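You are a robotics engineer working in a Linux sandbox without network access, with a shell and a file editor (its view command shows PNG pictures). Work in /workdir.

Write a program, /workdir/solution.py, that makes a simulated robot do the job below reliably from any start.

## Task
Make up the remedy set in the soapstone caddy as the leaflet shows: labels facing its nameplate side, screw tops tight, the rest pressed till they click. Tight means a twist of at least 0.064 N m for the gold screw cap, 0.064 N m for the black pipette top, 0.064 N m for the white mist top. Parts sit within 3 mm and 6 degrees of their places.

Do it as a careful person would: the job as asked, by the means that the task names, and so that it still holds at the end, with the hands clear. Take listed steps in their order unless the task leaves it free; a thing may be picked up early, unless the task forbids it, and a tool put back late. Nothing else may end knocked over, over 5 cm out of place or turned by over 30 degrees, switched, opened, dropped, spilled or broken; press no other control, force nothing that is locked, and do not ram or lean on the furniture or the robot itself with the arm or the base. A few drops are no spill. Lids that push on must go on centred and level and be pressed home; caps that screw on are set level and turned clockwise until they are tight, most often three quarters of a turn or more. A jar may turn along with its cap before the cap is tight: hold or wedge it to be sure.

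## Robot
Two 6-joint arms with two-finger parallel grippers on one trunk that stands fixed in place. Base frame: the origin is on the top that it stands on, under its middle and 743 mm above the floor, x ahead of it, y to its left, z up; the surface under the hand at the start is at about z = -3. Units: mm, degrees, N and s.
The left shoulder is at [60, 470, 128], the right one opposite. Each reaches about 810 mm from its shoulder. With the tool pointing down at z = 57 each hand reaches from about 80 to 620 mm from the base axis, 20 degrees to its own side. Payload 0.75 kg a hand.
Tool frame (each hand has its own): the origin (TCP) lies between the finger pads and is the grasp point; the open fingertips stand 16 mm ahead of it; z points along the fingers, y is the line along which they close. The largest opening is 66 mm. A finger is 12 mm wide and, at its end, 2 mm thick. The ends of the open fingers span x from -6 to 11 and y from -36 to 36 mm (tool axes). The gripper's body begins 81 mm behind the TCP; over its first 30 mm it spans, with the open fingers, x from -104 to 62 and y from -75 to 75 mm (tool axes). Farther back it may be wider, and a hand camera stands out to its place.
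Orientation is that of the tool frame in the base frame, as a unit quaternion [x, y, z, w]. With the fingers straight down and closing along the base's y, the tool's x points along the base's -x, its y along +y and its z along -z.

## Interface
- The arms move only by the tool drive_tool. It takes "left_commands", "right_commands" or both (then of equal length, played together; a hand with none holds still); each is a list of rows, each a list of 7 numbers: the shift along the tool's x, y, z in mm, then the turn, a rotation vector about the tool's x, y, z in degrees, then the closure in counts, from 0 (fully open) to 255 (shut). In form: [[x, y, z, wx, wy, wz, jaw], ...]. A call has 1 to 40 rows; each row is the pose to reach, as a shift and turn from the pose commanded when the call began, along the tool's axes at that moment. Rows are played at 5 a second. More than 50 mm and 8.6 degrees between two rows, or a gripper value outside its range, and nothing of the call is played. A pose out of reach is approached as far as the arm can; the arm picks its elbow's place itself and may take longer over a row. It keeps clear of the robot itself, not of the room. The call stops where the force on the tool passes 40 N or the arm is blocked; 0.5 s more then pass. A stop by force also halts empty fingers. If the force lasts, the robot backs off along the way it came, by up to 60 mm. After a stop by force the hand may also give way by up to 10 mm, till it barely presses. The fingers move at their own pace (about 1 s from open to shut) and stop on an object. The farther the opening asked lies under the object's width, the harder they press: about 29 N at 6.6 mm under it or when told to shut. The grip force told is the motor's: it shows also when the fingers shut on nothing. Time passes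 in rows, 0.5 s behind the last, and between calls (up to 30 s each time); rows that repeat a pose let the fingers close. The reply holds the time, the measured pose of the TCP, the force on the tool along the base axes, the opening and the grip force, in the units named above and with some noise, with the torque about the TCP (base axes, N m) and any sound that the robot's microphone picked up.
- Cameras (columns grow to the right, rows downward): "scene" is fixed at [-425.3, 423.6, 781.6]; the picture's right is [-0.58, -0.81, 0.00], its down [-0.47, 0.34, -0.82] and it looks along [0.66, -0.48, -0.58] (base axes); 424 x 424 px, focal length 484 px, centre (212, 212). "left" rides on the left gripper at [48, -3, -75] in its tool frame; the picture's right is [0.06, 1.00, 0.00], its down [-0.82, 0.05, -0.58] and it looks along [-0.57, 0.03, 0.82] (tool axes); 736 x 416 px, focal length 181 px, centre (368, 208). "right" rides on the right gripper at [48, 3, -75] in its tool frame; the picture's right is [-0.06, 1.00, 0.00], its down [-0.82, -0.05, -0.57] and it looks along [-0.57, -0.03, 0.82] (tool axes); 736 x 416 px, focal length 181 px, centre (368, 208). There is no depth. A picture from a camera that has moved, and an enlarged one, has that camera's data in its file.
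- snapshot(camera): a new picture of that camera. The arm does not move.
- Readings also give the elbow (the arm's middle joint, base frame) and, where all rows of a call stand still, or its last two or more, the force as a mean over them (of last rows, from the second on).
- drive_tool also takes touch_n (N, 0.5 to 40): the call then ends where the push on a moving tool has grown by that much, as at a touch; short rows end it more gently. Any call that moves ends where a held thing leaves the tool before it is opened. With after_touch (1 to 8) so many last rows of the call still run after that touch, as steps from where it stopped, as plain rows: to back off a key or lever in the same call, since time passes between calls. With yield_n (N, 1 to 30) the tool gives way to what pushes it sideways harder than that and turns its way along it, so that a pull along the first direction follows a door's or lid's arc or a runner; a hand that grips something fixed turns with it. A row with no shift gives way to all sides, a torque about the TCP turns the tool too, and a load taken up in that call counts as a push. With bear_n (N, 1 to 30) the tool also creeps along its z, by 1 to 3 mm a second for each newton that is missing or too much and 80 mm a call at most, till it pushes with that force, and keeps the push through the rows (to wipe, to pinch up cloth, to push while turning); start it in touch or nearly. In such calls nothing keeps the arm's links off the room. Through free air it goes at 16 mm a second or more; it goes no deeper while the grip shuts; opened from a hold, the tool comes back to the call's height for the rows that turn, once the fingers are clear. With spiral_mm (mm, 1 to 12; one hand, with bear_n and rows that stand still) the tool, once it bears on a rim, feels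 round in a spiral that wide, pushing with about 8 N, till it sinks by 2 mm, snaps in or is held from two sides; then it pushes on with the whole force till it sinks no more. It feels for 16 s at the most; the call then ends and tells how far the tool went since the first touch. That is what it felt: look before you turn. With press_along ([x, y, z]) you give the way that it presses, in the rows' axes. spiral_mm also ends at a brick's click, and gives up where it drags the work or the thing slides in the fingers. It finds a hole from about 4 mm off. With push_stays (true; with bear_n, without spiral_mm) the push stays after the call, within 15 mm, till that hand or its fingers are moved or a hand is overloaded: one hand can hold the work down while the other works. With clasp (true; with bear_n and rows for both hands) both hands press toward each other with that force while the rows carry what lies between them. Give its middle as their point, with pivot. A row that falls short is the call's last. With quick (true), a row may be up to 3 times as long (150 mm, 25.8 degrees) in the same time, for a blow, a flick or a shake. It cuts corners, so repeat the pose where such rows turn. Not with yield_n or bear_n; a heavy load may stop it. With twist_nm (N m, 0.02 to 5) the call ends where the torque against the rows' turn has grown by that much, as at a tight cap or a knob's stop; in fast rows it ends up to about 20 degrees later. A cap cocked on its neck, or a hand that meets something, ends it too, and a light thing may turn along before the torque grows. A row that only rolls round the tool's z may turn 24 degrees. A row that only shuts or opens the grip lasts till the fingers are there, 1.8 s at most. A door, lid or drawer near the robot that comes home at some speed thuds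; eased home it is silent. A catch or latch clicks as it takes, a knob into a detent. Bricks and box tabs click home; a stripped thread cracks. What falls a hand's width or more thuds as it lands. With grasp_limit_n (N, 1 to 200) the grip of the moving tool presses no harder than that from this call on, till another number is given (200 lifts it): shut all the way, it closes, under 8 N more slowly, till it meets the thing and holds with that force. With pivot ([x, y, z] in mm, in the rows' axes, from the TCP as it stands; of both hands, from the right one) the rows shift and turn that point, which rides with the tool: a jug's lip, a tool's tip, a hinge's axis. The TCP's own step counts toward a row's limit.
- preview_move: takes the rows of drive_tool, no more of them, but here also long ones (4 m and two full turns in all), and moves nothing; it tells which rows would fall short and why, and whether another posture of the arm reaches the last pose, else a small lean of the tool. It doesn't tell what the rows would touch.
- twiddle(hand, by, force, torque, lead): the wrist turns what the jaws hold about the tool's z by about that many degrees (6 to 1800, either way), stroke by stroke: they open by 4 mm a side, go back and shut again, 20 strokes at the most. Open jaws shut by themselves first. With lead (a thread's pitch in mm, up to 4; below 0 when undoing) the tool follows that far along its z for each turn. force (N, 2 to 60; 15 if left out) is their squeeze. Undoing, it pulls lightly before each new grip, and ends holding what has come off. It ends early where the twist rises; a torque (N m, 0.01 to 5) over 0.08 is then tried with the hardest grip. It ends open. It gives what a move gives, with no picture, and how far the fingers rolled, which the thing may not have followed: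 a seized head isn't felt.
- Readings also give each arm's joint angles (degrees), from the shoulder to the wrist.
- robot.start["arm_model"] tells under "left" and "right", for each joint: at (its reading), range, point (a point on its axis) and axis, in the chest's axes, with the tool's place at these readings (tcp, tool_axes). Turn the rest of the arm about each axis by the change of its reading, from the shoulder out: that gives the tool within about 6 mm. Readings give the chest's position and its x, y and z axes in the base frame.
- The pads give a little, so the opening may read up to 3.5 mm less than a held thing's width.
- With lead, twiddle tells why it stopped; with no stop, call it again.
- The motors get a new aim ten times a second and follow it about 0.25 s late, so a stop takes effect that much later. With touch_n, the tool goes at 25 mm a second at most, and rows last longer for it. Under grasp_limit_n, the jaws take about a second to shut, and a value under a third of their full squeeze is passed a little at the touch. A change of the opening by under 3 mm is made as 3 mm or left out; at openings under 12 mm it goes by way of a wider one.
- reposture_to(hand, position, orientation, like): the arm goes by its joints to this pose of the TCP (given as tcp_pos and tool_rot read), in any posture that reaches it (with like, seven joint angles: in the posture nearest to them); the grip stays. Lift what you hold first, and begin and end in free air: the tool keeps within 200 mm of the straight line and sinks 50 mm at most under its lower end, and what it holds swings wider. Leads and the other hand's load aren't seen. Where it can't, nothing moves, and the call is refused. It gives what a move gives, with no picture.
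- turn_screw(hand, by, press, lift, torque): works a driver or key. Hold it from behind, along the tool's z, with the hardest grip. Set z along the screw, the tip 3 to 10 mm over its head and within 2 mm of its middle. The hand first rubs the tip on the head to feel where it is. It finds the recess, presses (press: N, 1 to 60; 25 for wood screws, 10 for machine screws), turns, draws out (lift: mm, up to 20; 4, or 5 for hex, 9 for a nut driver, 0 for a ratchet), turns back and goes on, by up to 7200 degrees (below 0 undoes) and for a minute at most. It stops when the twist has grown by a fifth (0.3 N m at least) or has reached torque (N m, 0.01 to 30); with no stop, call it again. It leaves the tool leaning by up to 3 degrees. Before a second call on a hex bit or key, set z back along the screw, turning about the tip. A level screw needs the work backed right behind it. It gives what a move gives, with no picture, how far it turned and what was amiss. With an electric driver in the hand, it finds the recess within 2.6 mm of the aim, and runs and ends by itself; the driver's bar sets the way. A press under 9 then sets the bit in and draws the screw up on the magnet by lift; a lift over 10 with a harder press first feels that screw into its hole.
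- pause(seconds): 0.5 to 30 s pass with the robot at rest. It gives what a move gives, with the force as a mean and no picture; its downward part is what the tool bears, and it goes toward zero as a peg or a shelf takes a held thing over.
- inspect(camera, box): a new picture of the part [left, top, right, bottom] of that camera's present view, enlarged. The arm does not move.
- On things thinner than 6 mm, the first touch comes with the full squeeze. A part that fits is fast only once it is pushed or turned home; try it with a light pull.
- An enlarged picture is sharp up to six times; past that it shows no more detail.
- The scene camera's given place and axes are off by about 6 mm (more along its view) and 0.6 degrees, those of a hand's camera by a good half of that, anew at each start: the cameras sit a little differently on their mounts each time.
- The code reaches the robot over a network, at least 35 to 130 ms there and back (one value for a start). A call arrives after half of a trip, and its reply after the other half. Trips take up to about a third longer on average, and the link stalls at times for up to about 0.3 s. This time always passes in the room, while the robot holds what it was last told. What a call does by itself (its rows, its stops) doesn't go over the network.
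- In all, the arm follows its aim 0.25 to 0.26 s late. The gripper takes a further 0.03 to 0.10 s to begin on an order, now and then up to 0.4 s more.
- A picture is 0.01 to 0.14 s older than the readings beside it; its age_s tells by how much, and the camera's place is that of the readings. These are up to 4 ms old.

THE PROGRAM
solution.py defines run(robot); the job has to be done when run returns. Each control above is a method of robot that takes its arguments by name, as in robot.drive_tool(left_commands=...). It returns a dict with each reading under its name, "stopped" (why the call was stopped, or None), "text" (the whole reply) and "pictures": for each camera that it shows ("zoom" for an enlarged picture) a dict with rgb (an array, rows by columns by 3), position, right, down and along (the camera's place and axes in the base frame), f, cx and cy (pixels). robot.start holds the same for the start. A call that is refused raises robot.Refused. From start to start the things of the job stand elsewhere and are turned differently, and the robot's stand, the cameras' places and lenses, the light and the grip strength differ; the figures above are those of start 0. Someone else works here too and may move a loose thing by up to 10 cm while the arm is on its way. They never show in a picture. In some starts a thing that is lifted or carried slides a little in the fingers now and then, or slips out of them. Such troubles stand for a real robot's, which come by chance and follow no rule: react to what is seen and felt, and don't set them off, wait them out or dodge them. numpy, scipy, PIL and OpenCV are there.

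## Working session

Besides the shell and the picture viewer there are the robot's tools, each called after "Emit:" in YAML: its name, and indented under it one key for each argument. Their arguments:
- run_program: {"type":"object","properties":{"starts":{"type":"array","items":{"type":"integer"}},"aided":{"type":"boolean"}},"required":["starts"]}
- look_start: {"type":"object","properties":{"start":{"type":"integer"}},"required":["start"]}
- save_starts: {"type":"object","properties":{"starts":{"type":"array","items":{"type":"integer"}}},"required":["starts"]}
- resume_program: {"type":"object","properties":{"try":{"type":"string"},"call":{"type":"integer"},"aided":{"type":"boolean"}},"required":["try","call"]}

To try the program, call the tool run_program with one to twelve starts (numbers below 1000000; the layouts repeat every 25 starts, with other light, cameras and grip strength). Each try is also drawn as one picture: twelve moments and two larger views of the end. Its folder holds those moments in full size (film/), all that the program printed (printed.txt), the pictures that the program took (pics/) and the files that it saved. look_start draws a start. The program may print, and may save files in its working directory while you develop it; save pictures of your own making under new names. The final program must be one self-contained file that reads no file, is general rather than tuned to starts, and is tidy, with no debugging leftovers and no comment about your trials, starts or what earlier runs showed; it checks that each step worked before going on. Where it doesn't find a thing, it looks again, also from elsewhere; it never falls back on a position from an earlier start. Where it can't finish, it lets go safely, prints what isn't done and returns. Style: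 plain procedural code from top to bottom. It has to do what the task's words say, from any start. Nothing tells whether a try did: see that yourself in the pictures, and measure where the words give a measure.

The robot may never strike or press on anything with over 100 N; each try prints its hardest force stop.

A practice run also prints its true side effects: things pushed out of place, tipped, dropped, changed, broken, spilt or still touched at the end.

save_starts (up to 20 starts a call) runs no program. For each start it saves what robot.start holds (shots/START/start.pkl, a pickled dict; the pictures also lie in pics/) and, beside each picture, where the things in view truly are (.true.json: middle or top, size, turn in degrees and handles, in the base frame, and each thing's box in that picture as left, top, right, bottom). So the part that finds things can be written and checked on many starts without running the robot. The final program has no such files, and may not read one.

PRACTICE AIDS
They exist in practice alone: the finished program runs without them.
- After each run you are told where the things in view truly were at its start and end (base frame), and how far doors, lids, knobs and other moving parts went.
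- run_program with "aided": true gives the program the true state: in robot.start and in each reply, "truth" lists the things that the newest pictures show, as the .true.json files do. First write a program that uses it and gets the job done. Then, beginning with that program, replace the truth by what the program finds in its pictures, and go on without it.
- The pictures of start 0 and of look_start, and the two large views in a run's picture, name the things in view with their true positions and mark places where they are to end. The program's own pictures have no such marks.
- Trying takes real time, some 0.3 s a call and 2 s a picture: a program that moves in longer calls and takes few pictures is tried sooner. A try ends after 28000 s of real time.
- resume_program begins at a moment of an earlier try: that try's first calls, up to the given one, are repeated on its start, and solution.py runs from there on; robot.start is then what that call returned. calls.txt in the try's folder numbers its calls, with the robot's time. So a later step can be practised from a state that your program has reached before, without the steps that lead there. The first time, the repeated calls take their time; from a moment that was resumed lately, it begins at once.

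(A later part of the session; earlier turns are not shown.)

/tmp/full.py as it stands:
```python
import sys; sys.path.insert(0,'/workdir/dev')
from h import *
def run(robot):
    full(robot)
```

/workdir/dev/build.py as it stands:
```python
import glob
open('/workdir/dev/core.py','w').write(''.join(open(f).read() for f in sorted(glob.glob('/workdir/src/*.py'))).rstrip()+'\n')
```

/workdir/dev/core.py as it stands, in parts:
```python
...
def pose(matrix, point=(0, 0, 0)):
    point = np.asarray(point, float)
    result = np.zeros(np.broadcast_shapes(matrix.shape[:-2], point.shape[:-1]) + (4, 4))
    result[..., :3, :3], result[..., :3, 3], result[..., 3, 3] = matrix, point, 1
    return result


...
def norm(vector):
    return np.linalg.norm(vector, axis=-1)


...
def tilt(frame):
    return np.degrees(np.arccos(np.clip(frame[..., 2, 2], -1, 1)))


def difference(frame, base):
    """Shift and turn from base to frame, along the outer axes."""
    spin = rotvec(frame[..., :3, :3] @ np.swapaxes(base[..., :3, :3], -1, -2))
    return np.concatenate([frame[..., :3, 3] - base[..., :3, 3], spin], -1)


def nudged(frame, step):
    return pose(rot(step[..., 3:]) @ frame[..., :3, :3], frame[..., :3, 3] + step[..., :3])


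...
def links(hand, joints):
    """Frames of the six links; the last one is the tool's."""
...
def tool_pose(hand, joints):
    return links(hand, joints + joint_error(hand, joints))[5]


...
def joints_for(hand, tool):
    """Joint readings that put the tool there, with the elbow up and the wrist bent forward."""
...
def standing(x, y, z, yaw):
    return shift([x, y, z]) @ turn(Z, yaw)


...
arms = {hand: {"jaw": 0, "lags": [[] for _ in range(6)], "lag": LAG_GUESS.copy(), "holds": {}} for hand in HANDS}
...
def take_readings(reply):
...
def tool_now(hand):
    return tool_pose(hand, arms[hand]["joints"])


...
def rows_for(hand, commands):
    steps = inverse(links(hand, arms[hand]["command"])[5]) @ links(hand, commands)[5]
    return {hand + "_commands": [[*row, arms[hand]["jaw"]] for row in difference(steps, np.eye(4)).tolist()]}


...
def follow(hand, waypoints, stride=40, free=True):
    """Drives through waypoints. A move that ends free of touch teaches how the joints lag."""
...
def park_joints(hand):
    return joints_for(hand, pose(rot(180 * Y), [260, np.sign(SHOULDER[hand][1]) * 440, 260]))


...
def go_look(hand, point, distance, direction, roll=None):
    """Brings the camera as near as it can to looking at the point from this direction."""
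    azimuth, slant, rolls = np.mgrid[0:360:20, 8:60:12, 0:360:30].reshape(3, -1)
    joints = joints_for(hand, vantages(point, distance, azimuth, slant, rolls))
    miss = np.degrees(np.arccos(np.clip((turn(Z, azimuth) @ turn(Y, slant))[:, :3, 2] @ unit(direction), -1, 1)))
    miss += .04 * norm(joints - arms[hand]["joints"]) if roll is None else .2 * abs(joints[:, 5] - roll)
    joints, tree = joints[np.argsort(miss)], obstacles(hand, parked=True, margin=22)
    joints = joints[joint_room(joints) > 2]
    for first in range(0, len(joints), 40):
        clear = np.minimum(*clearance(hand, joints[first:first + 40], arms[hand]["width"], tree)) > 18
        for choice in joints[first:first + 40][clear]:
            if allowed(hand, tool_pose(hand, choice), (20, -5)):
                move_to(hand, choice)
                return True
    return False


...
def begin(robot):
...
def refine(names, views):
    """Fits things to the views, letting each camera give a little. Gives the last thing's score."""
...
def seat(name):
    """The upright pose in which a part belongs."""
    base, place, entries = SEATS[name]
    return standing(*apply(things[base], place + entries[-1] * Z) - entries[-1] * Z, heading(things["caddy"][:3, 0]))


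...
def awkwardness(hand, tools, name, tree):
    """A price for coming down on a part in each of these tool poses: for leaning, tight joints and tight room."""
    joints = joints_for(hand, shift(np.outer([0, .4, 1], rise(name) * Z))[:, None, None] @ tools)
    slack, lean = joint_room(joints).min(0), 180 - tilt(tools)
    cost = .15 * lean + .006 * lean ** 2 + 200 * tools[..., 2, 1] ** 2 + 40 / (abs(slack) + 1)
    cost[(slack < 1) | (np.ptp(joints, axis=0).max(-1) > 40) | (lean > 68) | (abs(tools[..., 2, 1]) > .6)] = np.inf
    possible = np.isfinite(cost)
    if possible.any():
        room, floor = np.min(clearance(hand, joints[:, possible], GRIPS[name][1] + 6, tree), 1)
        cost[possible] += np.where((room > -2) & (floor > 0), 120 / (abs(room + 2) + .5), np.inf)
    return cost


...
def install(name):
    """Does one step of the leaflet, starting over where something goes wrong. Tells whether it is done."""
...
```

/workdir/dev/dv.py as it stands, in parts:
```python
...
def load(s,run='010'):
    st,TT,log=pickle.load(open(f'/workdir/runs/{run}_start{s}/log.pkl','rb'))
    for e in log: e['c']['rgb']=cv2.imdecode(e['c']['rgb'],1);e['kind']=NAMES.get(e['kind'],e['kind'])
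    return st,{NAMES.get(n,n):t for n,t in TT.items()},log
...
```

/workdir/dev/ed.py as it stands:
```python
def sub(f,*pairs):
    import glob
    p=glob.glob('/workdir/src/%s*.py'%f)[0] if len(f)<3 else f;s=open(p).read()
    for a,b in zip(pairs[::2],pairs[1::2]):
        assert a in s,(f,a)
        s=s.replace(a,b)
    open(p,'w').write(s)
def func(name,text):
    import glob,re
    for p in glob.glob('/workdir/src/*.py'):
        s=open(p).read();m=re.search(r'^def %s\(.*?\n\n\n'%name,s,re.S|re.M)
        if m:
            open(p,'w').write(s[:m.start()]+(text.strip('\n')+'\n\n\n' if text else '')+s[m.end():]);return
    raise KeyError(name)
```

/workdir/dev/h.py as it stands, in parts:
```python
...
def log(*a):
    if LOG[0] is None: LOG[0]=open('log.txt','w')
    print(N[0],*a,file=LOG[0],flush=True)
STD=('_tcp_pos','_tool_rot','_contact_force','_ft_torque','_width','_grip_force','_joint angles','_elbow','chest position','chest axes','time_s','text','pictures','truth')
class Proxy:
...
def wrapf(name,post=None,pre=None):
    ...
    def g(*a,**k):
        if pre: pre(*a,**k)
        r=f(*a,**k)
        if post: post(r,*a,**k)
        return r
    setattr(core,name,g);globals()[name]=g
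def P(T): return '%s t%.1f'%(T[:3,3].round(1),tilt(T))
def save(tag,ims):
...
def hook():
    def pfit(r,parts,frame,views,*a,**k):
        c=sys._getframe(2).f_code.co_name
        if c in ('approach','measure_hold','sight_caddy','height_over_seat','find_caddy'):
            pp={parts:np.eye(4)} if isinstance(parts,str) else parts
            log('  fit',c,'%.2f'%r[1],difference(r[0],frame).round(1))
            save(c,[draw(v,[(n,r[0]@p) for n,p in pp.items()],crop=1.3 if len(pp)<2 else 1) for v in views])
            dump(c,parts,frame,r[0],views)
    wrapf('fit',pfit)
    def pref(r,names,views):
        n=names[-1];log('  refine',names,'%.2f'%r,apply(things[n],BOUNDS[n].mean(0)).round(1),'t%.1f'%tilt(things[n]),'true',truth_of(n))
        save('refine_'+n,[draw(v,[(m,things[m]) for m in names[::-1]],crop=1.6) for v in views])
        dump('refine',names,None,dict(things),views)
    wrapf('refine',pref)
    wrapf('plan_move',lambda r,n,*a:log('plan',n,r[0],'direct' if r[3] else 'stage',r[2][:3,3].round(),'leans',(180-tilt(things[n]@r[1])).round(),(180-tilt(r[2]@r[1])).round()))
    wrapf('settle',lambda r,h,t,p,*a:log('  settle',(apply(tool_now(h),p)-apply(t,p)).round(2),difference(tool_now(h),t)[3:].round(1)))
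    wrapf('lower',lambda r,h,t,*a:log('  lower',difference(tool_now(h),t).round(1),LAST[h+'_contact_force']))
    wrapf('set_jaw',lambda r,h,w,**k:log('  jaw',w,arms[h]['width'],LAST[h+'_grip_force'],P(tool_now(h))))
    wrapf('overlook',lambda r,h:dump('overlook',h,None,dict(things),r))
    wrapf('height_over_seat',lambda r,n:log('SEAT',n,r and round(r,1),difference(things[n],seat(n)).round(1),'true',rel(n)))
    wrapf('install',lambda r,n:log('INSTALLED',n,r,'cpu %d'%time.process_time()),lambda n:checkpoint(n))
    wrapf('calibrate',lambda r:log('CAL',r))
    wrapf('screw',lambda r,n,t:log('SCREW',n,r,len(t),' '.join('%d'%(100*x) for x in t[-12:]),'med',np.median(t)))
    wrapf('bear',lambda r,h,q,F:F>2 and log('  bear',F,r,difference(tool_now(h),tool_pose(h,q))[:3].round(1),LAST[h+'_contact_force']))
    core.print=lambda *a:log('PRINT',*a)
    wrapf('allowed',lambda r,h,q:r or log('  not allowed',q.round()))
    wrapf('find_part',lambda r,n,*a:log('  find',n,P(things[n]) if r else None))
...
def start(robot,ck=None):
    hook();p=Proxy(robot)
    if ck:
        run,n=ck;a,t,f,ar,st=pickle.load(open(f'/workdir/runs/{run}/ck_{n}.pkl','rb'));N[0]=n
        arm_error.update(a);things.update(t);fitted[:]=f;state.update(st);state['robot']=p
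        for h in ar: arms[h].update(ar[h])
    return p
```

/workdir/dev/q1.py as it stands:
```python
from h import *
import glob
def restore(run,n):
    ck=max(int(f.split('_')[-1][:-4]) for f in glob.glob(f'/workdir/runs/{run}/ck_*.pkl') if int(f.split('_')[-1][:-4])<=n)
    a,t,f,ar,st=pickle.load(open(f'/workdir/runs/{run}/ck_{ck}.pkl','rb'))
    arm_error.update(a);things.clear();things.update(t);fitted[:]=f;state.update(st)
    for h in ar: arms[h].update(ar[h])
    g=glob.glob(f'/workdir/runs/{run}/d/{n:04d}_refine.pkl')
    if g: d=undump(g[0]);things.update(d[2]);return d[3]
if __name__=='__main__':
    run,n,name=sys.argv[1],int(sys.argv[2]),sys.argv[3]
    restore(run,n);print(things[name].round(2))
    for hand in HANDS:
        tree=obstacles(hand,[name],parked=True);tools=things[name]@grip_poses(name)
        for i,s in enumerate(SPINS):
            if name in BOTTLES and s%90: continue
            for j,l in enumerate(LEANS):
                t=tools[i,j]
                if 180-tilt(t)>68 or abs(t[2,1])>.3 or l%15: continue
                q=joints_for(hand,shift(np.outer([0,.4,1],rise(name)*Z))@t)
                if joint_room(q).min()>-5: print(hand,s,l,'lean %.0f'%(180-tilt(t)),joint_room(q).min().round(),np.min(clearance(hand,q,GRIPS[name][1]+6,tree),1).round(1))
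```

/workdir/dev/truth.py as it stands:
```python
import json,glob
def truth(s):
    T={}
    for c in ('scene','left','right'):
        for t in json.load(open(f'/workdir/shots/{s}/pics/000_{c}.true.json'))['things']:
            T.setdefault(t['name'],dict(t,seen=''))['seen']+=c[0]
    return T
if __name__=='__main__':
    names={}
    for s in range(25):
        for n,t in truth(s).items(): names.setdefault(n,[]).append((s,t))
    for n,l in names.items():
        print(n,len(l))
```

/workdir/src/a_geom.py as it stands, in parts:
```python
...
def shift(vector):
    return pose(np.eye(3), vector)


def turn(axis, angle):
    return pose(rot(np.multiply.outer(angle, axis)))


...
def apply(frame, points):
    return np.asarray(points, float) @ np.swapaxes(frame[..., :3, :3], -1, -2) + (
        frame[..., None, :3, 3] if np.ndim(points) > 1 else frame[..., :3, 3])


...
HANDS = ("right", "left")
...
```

```bash
cd /workdir/dev; python3 - <<'E'
from ed import *
sub('/workdir/dev/h.py','''        if post: post(r,*a,**k)
''','''        try:
            if post: post(r,*a,**k)
        except Exception: log('HOOKERR',name,traceback.format_exc()[-200:])
''',"lambda r,h,q:r or log('  not allowed',q.round())","lambda r,h,T,*a:r or log('  not allowed',joints_for(h,T).round())")
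E
cat > fake.py <<'E'
"""kinematic stand-in with perfect perception: smoke test of planning and control flow"""
from q1 import *
import h,copy
class Refused(Exception): pass
class Fake:
    Refused=Refused
    def __init__(s):
        s.q={k:park_joints(k) for k in HANDS};s.w={k:66 for k in HANDS};s.n=0;s.heard=None;s.tw=.05;s.start=s.reply()
    def ik(s,k,T):
        e=arm_error[k];arm_error[k]=0*e;q=joints_for(k,T);arm_error[k]=e;return q
    def reply(s):
        r={'stopped':None,'text':'','heard':s.heard};s.heard=None;s.n+=1
        for k in HANDS:
            T=links(k,s.q[k])[5]
            r.update({k+'_joint angles':np.insert(s.q[k]*JOINT_SIGNS[k],2,0),k+'_tool_rot':Rotation.from_matrix(T[:3,:3]).as_quat(),k+'_tcp_pos':T[:3,3],k+'_width':s.w[k],k+'_ft_torque':[0,0,s.tw],k+'_contact_force':[0,0,0],k+'_grip_force':0})
        return r
    def drive_tool(s,**a):
        for k in HANDS:
            if k+'_commands' in a:
                R=np.array(a[k+'_commands']);assert len(R)<=40
                P=nudged(np.eye(4),np.vstack([np.zeros(6),R[:,:6]]));d=difference(P[1:],P[:-1]);assert norm(d[:,:3]).max()<50 and norm(d[:,3:]).max()<8.6,d
                s.q[k]=s.ik(k,links(k,s.q[k])[5]@P[-1]);s.w[k]=66*(1-R[-1,6]/255)
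                if R[-1,6]==255 and CUR[0]: s.w[k]=GRIPS[CUR[0]][1]
        return s.reply()
    def preview_move(s,**a): assert len(list(a.values())[0])<=40;return {'text':'every row is in reach'}
    def reposture_to(s,hand,position,orientation,like): s.q[hand]=s.ik(hand,pose(Rotation.from_quat(orientation).as_matrix(),position));return s.reply()
    def inspect(s,camera,box): return {'pictures':{'zoom':dict(rgb=np.zeros((416,736,3),np.uint8),f=400,cx=368,cy=208)}}
CUR=[None]
def patch():
    c=core;c.lag=lambda hand,j,w:0*j;c.learn_lag=lambda *a:0
    c.fit=lambda parts,frame,*a,**k:(frame,.6,np.eye(6));c.match=lambda n,*a:(things[n],.6);c.orient=lambda *a:True
    ob=c.bear
    def bear(hand,j,F):
        r=state['robot'];r.k=getattr(r,'k',0)+1;r.tw=.4 if r.k%70==0 else .05
        if F>8: r.heard='snap'
        return ob(hand,j,0)
    c.bear=bear;op=c.plan_move
    def pm(n,*a):
        r=op(n,*a);OUT.append('%s%s%d/%d'%(r[0][0],'' if r[3] else '~',180-tilt(things[n]@r[1]),180-tilt(r[2]@r[1])));return r
    c.plan_move=pm
    def pr(*a): OUT.append('\n  !! '+' '.join(map(str,a)));raise KeyboardInterrupt
    c.print=pr
OUT=[]
def play():
    f=Fake();state['robot']=f;OUT.clear();fitted[:]=['caddy']
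    for k in HANDS: arms[k].update(command=f.q[k],holds={},astray=False)
    take_readings(f.start)
    for n in SEATS:
        CUR[0]=n;OUT.append('|'+n[:4])
        try:
            if n in things: assert core.install(n)
        except KeyboardInterrupt:
            for k in HANDS: f.q[k]=park_joints(k);arms[k].update(command=f.q[k],holds={})
            take_readings(f.reply())
        things[n]=seat(n);fitted.append(n)
    return ' '.join(OUT)
if __name__=='__main__':
    patch()
    for run in sys.argv[1:]:
        run=os.path.basename(run);restore(run,min(int(f.split('_')[-1][:-4]) for f in glob.glob(f'/workdir/runs/{run}/ck_*.pkl')))
        seen=set()
        for f in sorted(glob.glob(f'/workdir/runs/{run}/d/*refine.pkl')):
            d=pickle.load(open(f,'rb'));n=d[0][-1]
            if n not in seen: things[n]=d[2][n];seen.add(n)
        print(run,play(),flush=True)
E
time python3 fake.py ../runs/028_start10[03]
```

```text
028_start100 |blue l0/0 |gree r4/4 |red  r0/0 |tin l~0/0 r0/0 |roll r27/65 |gold r24/65 |pipe r45/45 |mist r0/0 |dust r0/0 |lid r0/0
028_start103 |blue l0/0 |gree l0/0 |red  
  !! With the red bottle: there is no room to grip the red bottle |tin l~0/0 r0/0 |roll r29/59 |gold r34/54 |pipe r25/65 |mist r4/4 |dust r4/4 
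  !! With the dust cap: there is no room over the dust cap |lid r0/0
real	0m32.603s
user	0m31.971s
sys	0m0.472s
```

```bash
cd /workdir/dev; python3 - <<'E'
from h import *
from truth import truth
st=pickle.load(open('/workdir/shots/0/start.pkl','rb'));print([j['range'] for j in st['arm_model']['right']['joints']] if 'joints' in st['arm_model']['right'] else st['arm_model']['right'].keys())
for s in range(25):
    c=truth(s)['soapstone caddy'];C=standing(*c['centre'][:2],-3,c['yaw']);o=[]
    for x,z in ((-96,94+45),(-36,88+71),(24,88+71),(24,108+18+45)):
        o.append(int(max(joints_for(h,shift(apply(C,[x,0,z]))@turn(Y,180))[2] for h in HANDS)))
    print(s,c['centre'][:2],o,end='; ')
E
grep -n "36" ../src/a_geom.py; grep -rh "out of reach" ../runs/0[01]*/printed.txt ../runs/*/log.txt | grep -v body | cut -c1-250 | head -5
```

```text
dict_keys(['at', 'range', 'point', 'axis', 'slides', 'tcp', 'tool_axes'])
0 [305.0, -83.0] [56, 65, 82, 80]; 1 [321.0, -105.0] [50, 69, 84, 82]; 2 [299.0, -76.0] [64, 67, 79, 77]; 3 [371.0, -3.0] [69, 43, 39, 35]; 4 [366.0, -80.0] [45, 51, 68, 66]; 5 [349.0, -56.0] [55, 43, 67, 64]; 6 [337.0, -99.0] [50, 65, 79, 77]; 7 [312.0, -54.0] [66, 53, 73, 71]; 8 [362.0, -47.0] [49, 29, 62, 59]; 9 [310.0, -79.0] [46, 61, 81, 79]; 10 [301.0, -110.0] [58, 74, 88, 87]; 11 [284.0, -56.0] [67, 59, 79, 77]; 12 [286.0, -95.0] [50, 71, 88, 86]; 13 [345.0, -132.0] [55, 71, 86, 84]; 14 [308.0, -105.0] [53, 71, 86, 85]; 15 [334.0, -113.0] [49, 68, 84, 82]; 16 [304.0, -47.0] [68, 51, 73, 71]; 17 [326.0, -92.0] [46, 63, 80, 79]; 18 [323.0, -68.0] [60, 57, 74, 72]; 19 [273.0, -87.0] [58, 71, 88, 86]; 20 [313.0, -150.0] [68, 82, 95, 93]; 21 [380.0, -25.0] [62, 23, 46, 43]; 22 [302.0, -113.0] [57, 74, 89, 87]; 23 [299.0, -100.0] [52, 71, 87, 85]; 24 [300.0, -11.0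] [80, 58, 62, 59]; 58:    return (angle + 180) % 360 - 180
86:JOINT_LOW = np.array([-130, -70, 36, -130, 14, -173])
right hand out of reach, approached as far as the arm can: row 13 (row 13: the arm would meet the other arm; short by 4.0 mm and 7.0 degrees)
['stopped', 'text', 'time_s', 'left_tcp_pos', 'left_tool_rot', 'left_contact_force', 'left_ft_torque', 'left_width', 'left_grip_force', 'left_joint angles', 'left_elbow', 'right_tcp_pos', 'right_tool_rot', 'right_contact_force', 'right_ft_torque', 'r
```

```bash
cd /workdir/dev; python3 - <<'E'
from h import *
st=pickle.load(open('/workdir/shots/0/start.pkl','rb'));print(st['arm_model']['right']['range'],st['arm_model']['left']['range'])
for j3 in (11.2,20,30,33,36,40,50): print(j3,norm(links('right',np.array([0,0,j3,0,0,0.]))[3][:3,3]-SHOULDER['right']))
from truth import truth
for s in (3,8,21):
    c=truth(s)['soapstone caddy'];C=standing(*c['centre'][:2],-3,c['yaw'])
    print(s,[(z,int(max(joints_for(h,shift(apply(C,[-36,0,z]))@turn(Y,180))[2] for h in HANDS))) for z in (84,100,115,130,145,159)])
E
```

```text
[[-175.0, 175.0], [-104.0, 70.0], [0.0, 0.0], [2.0, 178.0], [-175.0, 175.0], [-105.0, 126.0], [-175.0, 175.0]] [[-175.0, 175.0], [-104.0, 70.0], [0.0, 0.0], [2.0, 178.0], [-175.0, 175.0], [-105.0, 126.0], [-175.0, 175.0]]
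11.2 605.8532197091504
20 604.0788474714949
30 597.7422313850669
33 594.9511387091072
36 591.7523371748528
40 586.8568850712379
50 571.5056781837063
3 [(84, 57), (100, 55), (115, 52), (130, 50), (145, 46), (159, 43)]
8 [(84, 48), (100, 45), (115, 42), (130, 39), (145, 34), (159, 29)]
21 [(84, 46), (100, 43), (115, 39), (130, 35), (145, 30), (159, 23)]
```

```bash
cd /workdir/dev; python3 - <<'E'
from ed import *
sub('a','[-130, -70, 36,','[-130, -70, 20,')
sub('i','''+ 40 / (abs(slack) + 1)
''','''+ 40 / (abs(slack) + 1)
    cost += 2 * np.maximum(40 - joints[..., 2].min(0), 0)
''')
sub('g','''    joints, tree = joints[np.argsort(miss)]''','''    miss += np.maximum(40 - joints[:, 2], 0)
    joints, tree = joints[np.argsort(miss)]''')
E
python3 build.py; python3 fake.py ../runs/028_start103; cat > ../solution.py <<'E'
import sys; sys.path.insert(0,'/workdir/dev')
from h import *
def run(robot):
    raw=robot;robot=start(robot);c=core
    c.begin(robot)
    for j3 in (45,36,30,26,22,19,16,22,30,45):
        q=np.array([20,45-j3/2+10,j3,0,100,0.])
        try: c.follow('right',[q])
        except RuntimeError as e: log(e)
        log(j3,(arms['right']['joints']-q).round(1),difference(tool_now('right'),tool_pose('right',q)).round(1))
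E
```

```text
028_start103 |blue l0/0 |gree l0/0 |red  
  !! With the red bottle: there is no room to grip the red bottle |tin l24/24 |roll r29/59 |gold r34/54 |pipe r25/65 |mist r0/0 |dust r1/0 |lid r0/0
```

Emit:
run_program:
  starts: [102]
  aided: true

```text
start 102: the program ran to its end; ended at 19 s after 12 calls; force stops 0; side effects: none; picture: runs/031_start102/film.png
truly, at the start (base frame, mm): soapstone caddy middle [299.0, -76.0, 12.0], turned -71.0 degrees; blue square bottle middle [350.0, 281.0, 36.0], turned -91.0 degrees; green square bottle middle [312.0, 127.0, 36.0], turned -105.0 degrees; red square bottle middle [269.0, 271.0, 36.0], turned 57.0 degrees; open balm tin middle [268.0, 213.0, 15.0], turned -91.0 degrees; roller ball insert middle [164.0, -346.0, 2.0], turned -104.0 degrees; gold screw cap middle [271.0, -262.0, 15.0], turned -161.0 degrees; black pipette top middle [244.0, -511.0, 11.0], turned -129.0 degrees; white mist top middle [313.0, -352.0, 54.0], turned -94.0 degrees; red dust cap middle [497.0, -345.0, 8.0], turned 61.0 degrees; orange tin lid middle [64.0, -172.0, 1.0], turned -31.0 degrees; leaflet middle [529.0, -45.0, 127.0], turned -97.0 degrees; bottle board middle [308.0, 212.0, -1.0], turned -91.0 degrees; cap holder middle [271.0, -349.0, 26.0], turned -94.0 degrees; purple cloth middle [540.0, 321.0, 13.0], its own corners [[572.0, 358.0, -3.0], [604.0, 234.0, -5.0], [530.0, 346.0, 35.0], [505.0, 423.0, -5.0]], 27% lying open; yellow t-shirt middle [322.0, 475.0, 29.0], its own corners (two of the hem, then the upper outer ends) [[261.0, 476.0, -4.0], [319.0, 478.0, -4.0], [350.0, 380.0, -4.0], [283.0, 548.0, -4.0]], the middle of its top edge [404.0, 455.0, -4.0], 19% lying open
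truly, at the end (base frame, mm): soapstone caddy middle [299.0, -76.0, 12.0], turned -71.0 degrees; blue square bottle middle [350.0, 281.0, 36.0], turned -91.0 degrees; green square bottle middle [312.0, 127.0, 36.0], turned -105.0 degrees; red square bottle middle [269.0, 271.0, 36.0], turned 57.0 degrees; open balm tin middle [268.0, 213.0, 15.0], turned -91.0 degrees; roller ball insert middle [164.0, -346.0, 2.0], turned -104.0 degrees; gold screw cap middle [271.0, -262.0, 15.0], turned -161.0 degrees; black pipette top middle [244.0, -511.0, 11.0], turned -129.0 degrees; white mist top middle [313.0, -352.0, 54.0], turned -94.0 degrees; red dust cap middle [497.0, -345.0, 8.0], turned 61.0 degrees; orange tin lid middle [64.0, -172.0, 1.0], turned -31.0 degrees; yellow t-shirt middle [322.0, 475.0, 29.0], its own corners (two of the hem, then the upper outer ends) [[261.0, 476.0, -4.0], [319.0, 478.0, -4.0], [350.0, 380.0, -4.0], [283.0, 548.0, -4.0]], the middle of its top edge [404.0, 455.0, -4.0], 19% lying open; leaflet middle [563.0, -22.0, 127.0], turned -89.0 degrees; cap holder middle [271.0, -349.0, 26.0], turned -94.0 degrees; bottle board middle [308.0, 212.0, -1.0], turned -91.0 degrees; purple cloth middle [540.0, 321.0, 13.0], its own corners [[572.0, 358.0, -3.0], [604.0, 234.0, -5.0], [530.0, 346.0, 35.0], [505.0, 423.0, -5.0]], 27% lying open
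```

```bash
cd /workdir; cp /tmp/full.py solution.py; cut -c1-200 runs/031_start102/log.txt
```

```text
3 45 [ 0.1  0.  -0.7 -0.2  0.7 -0.3] [-0.8 -0.1  3.1 -0.2 -0.   0.3]
4 36 [-0.2  0.4 -1.   0.2  0.7  0. ] [ 0.4 -1.   1.5  0.2  0.2 -0.1]
5 30 [-0.   0.4 -0.8 -0.3  1.   0. ] [-0.9 -1.5  0.1 -0.4  0.4 -0.1]
6 26 [-0.  -0.1  0.3  0.2  0.4  0. ] [-2.  -0.2 -1.  -0.   0.6  0. ]
7 22 [-0.   0.6 -1.  -0.2  0.6 -0.1] [ 0.5 -0.8 -0.5 -0.3  0.1 -0. ]
8 19 [-0.1 -0.3  1.2  0.  -0.5 -0.1] [ 0.1 -1.4 -2.9 -0.1  0.4 -0. ]
9 16 [-0.1 -0.7  1.7 -0.1 -0.6 -0.1] [-0.5 -1.2 -1.9 -0.2  0.3 -0. ]
10 22 [-0.1 -1.7  1.7  0.3 -0.8 -0.1] [-2.3 -0.5  7.6  0.5 -0.6  0.1]
11 30 [-0.1 -1.4  1.1  0.1 -0.7  0.1] [-1.6 -0.9  7.8  0.4 -0.9 -0.2]
12 45 [-0.1  0.5 -0.8 -0.1 -0.3 -0.2] [ 3.6  0.5 -0.2  0.1 -0.6  0.1]
```

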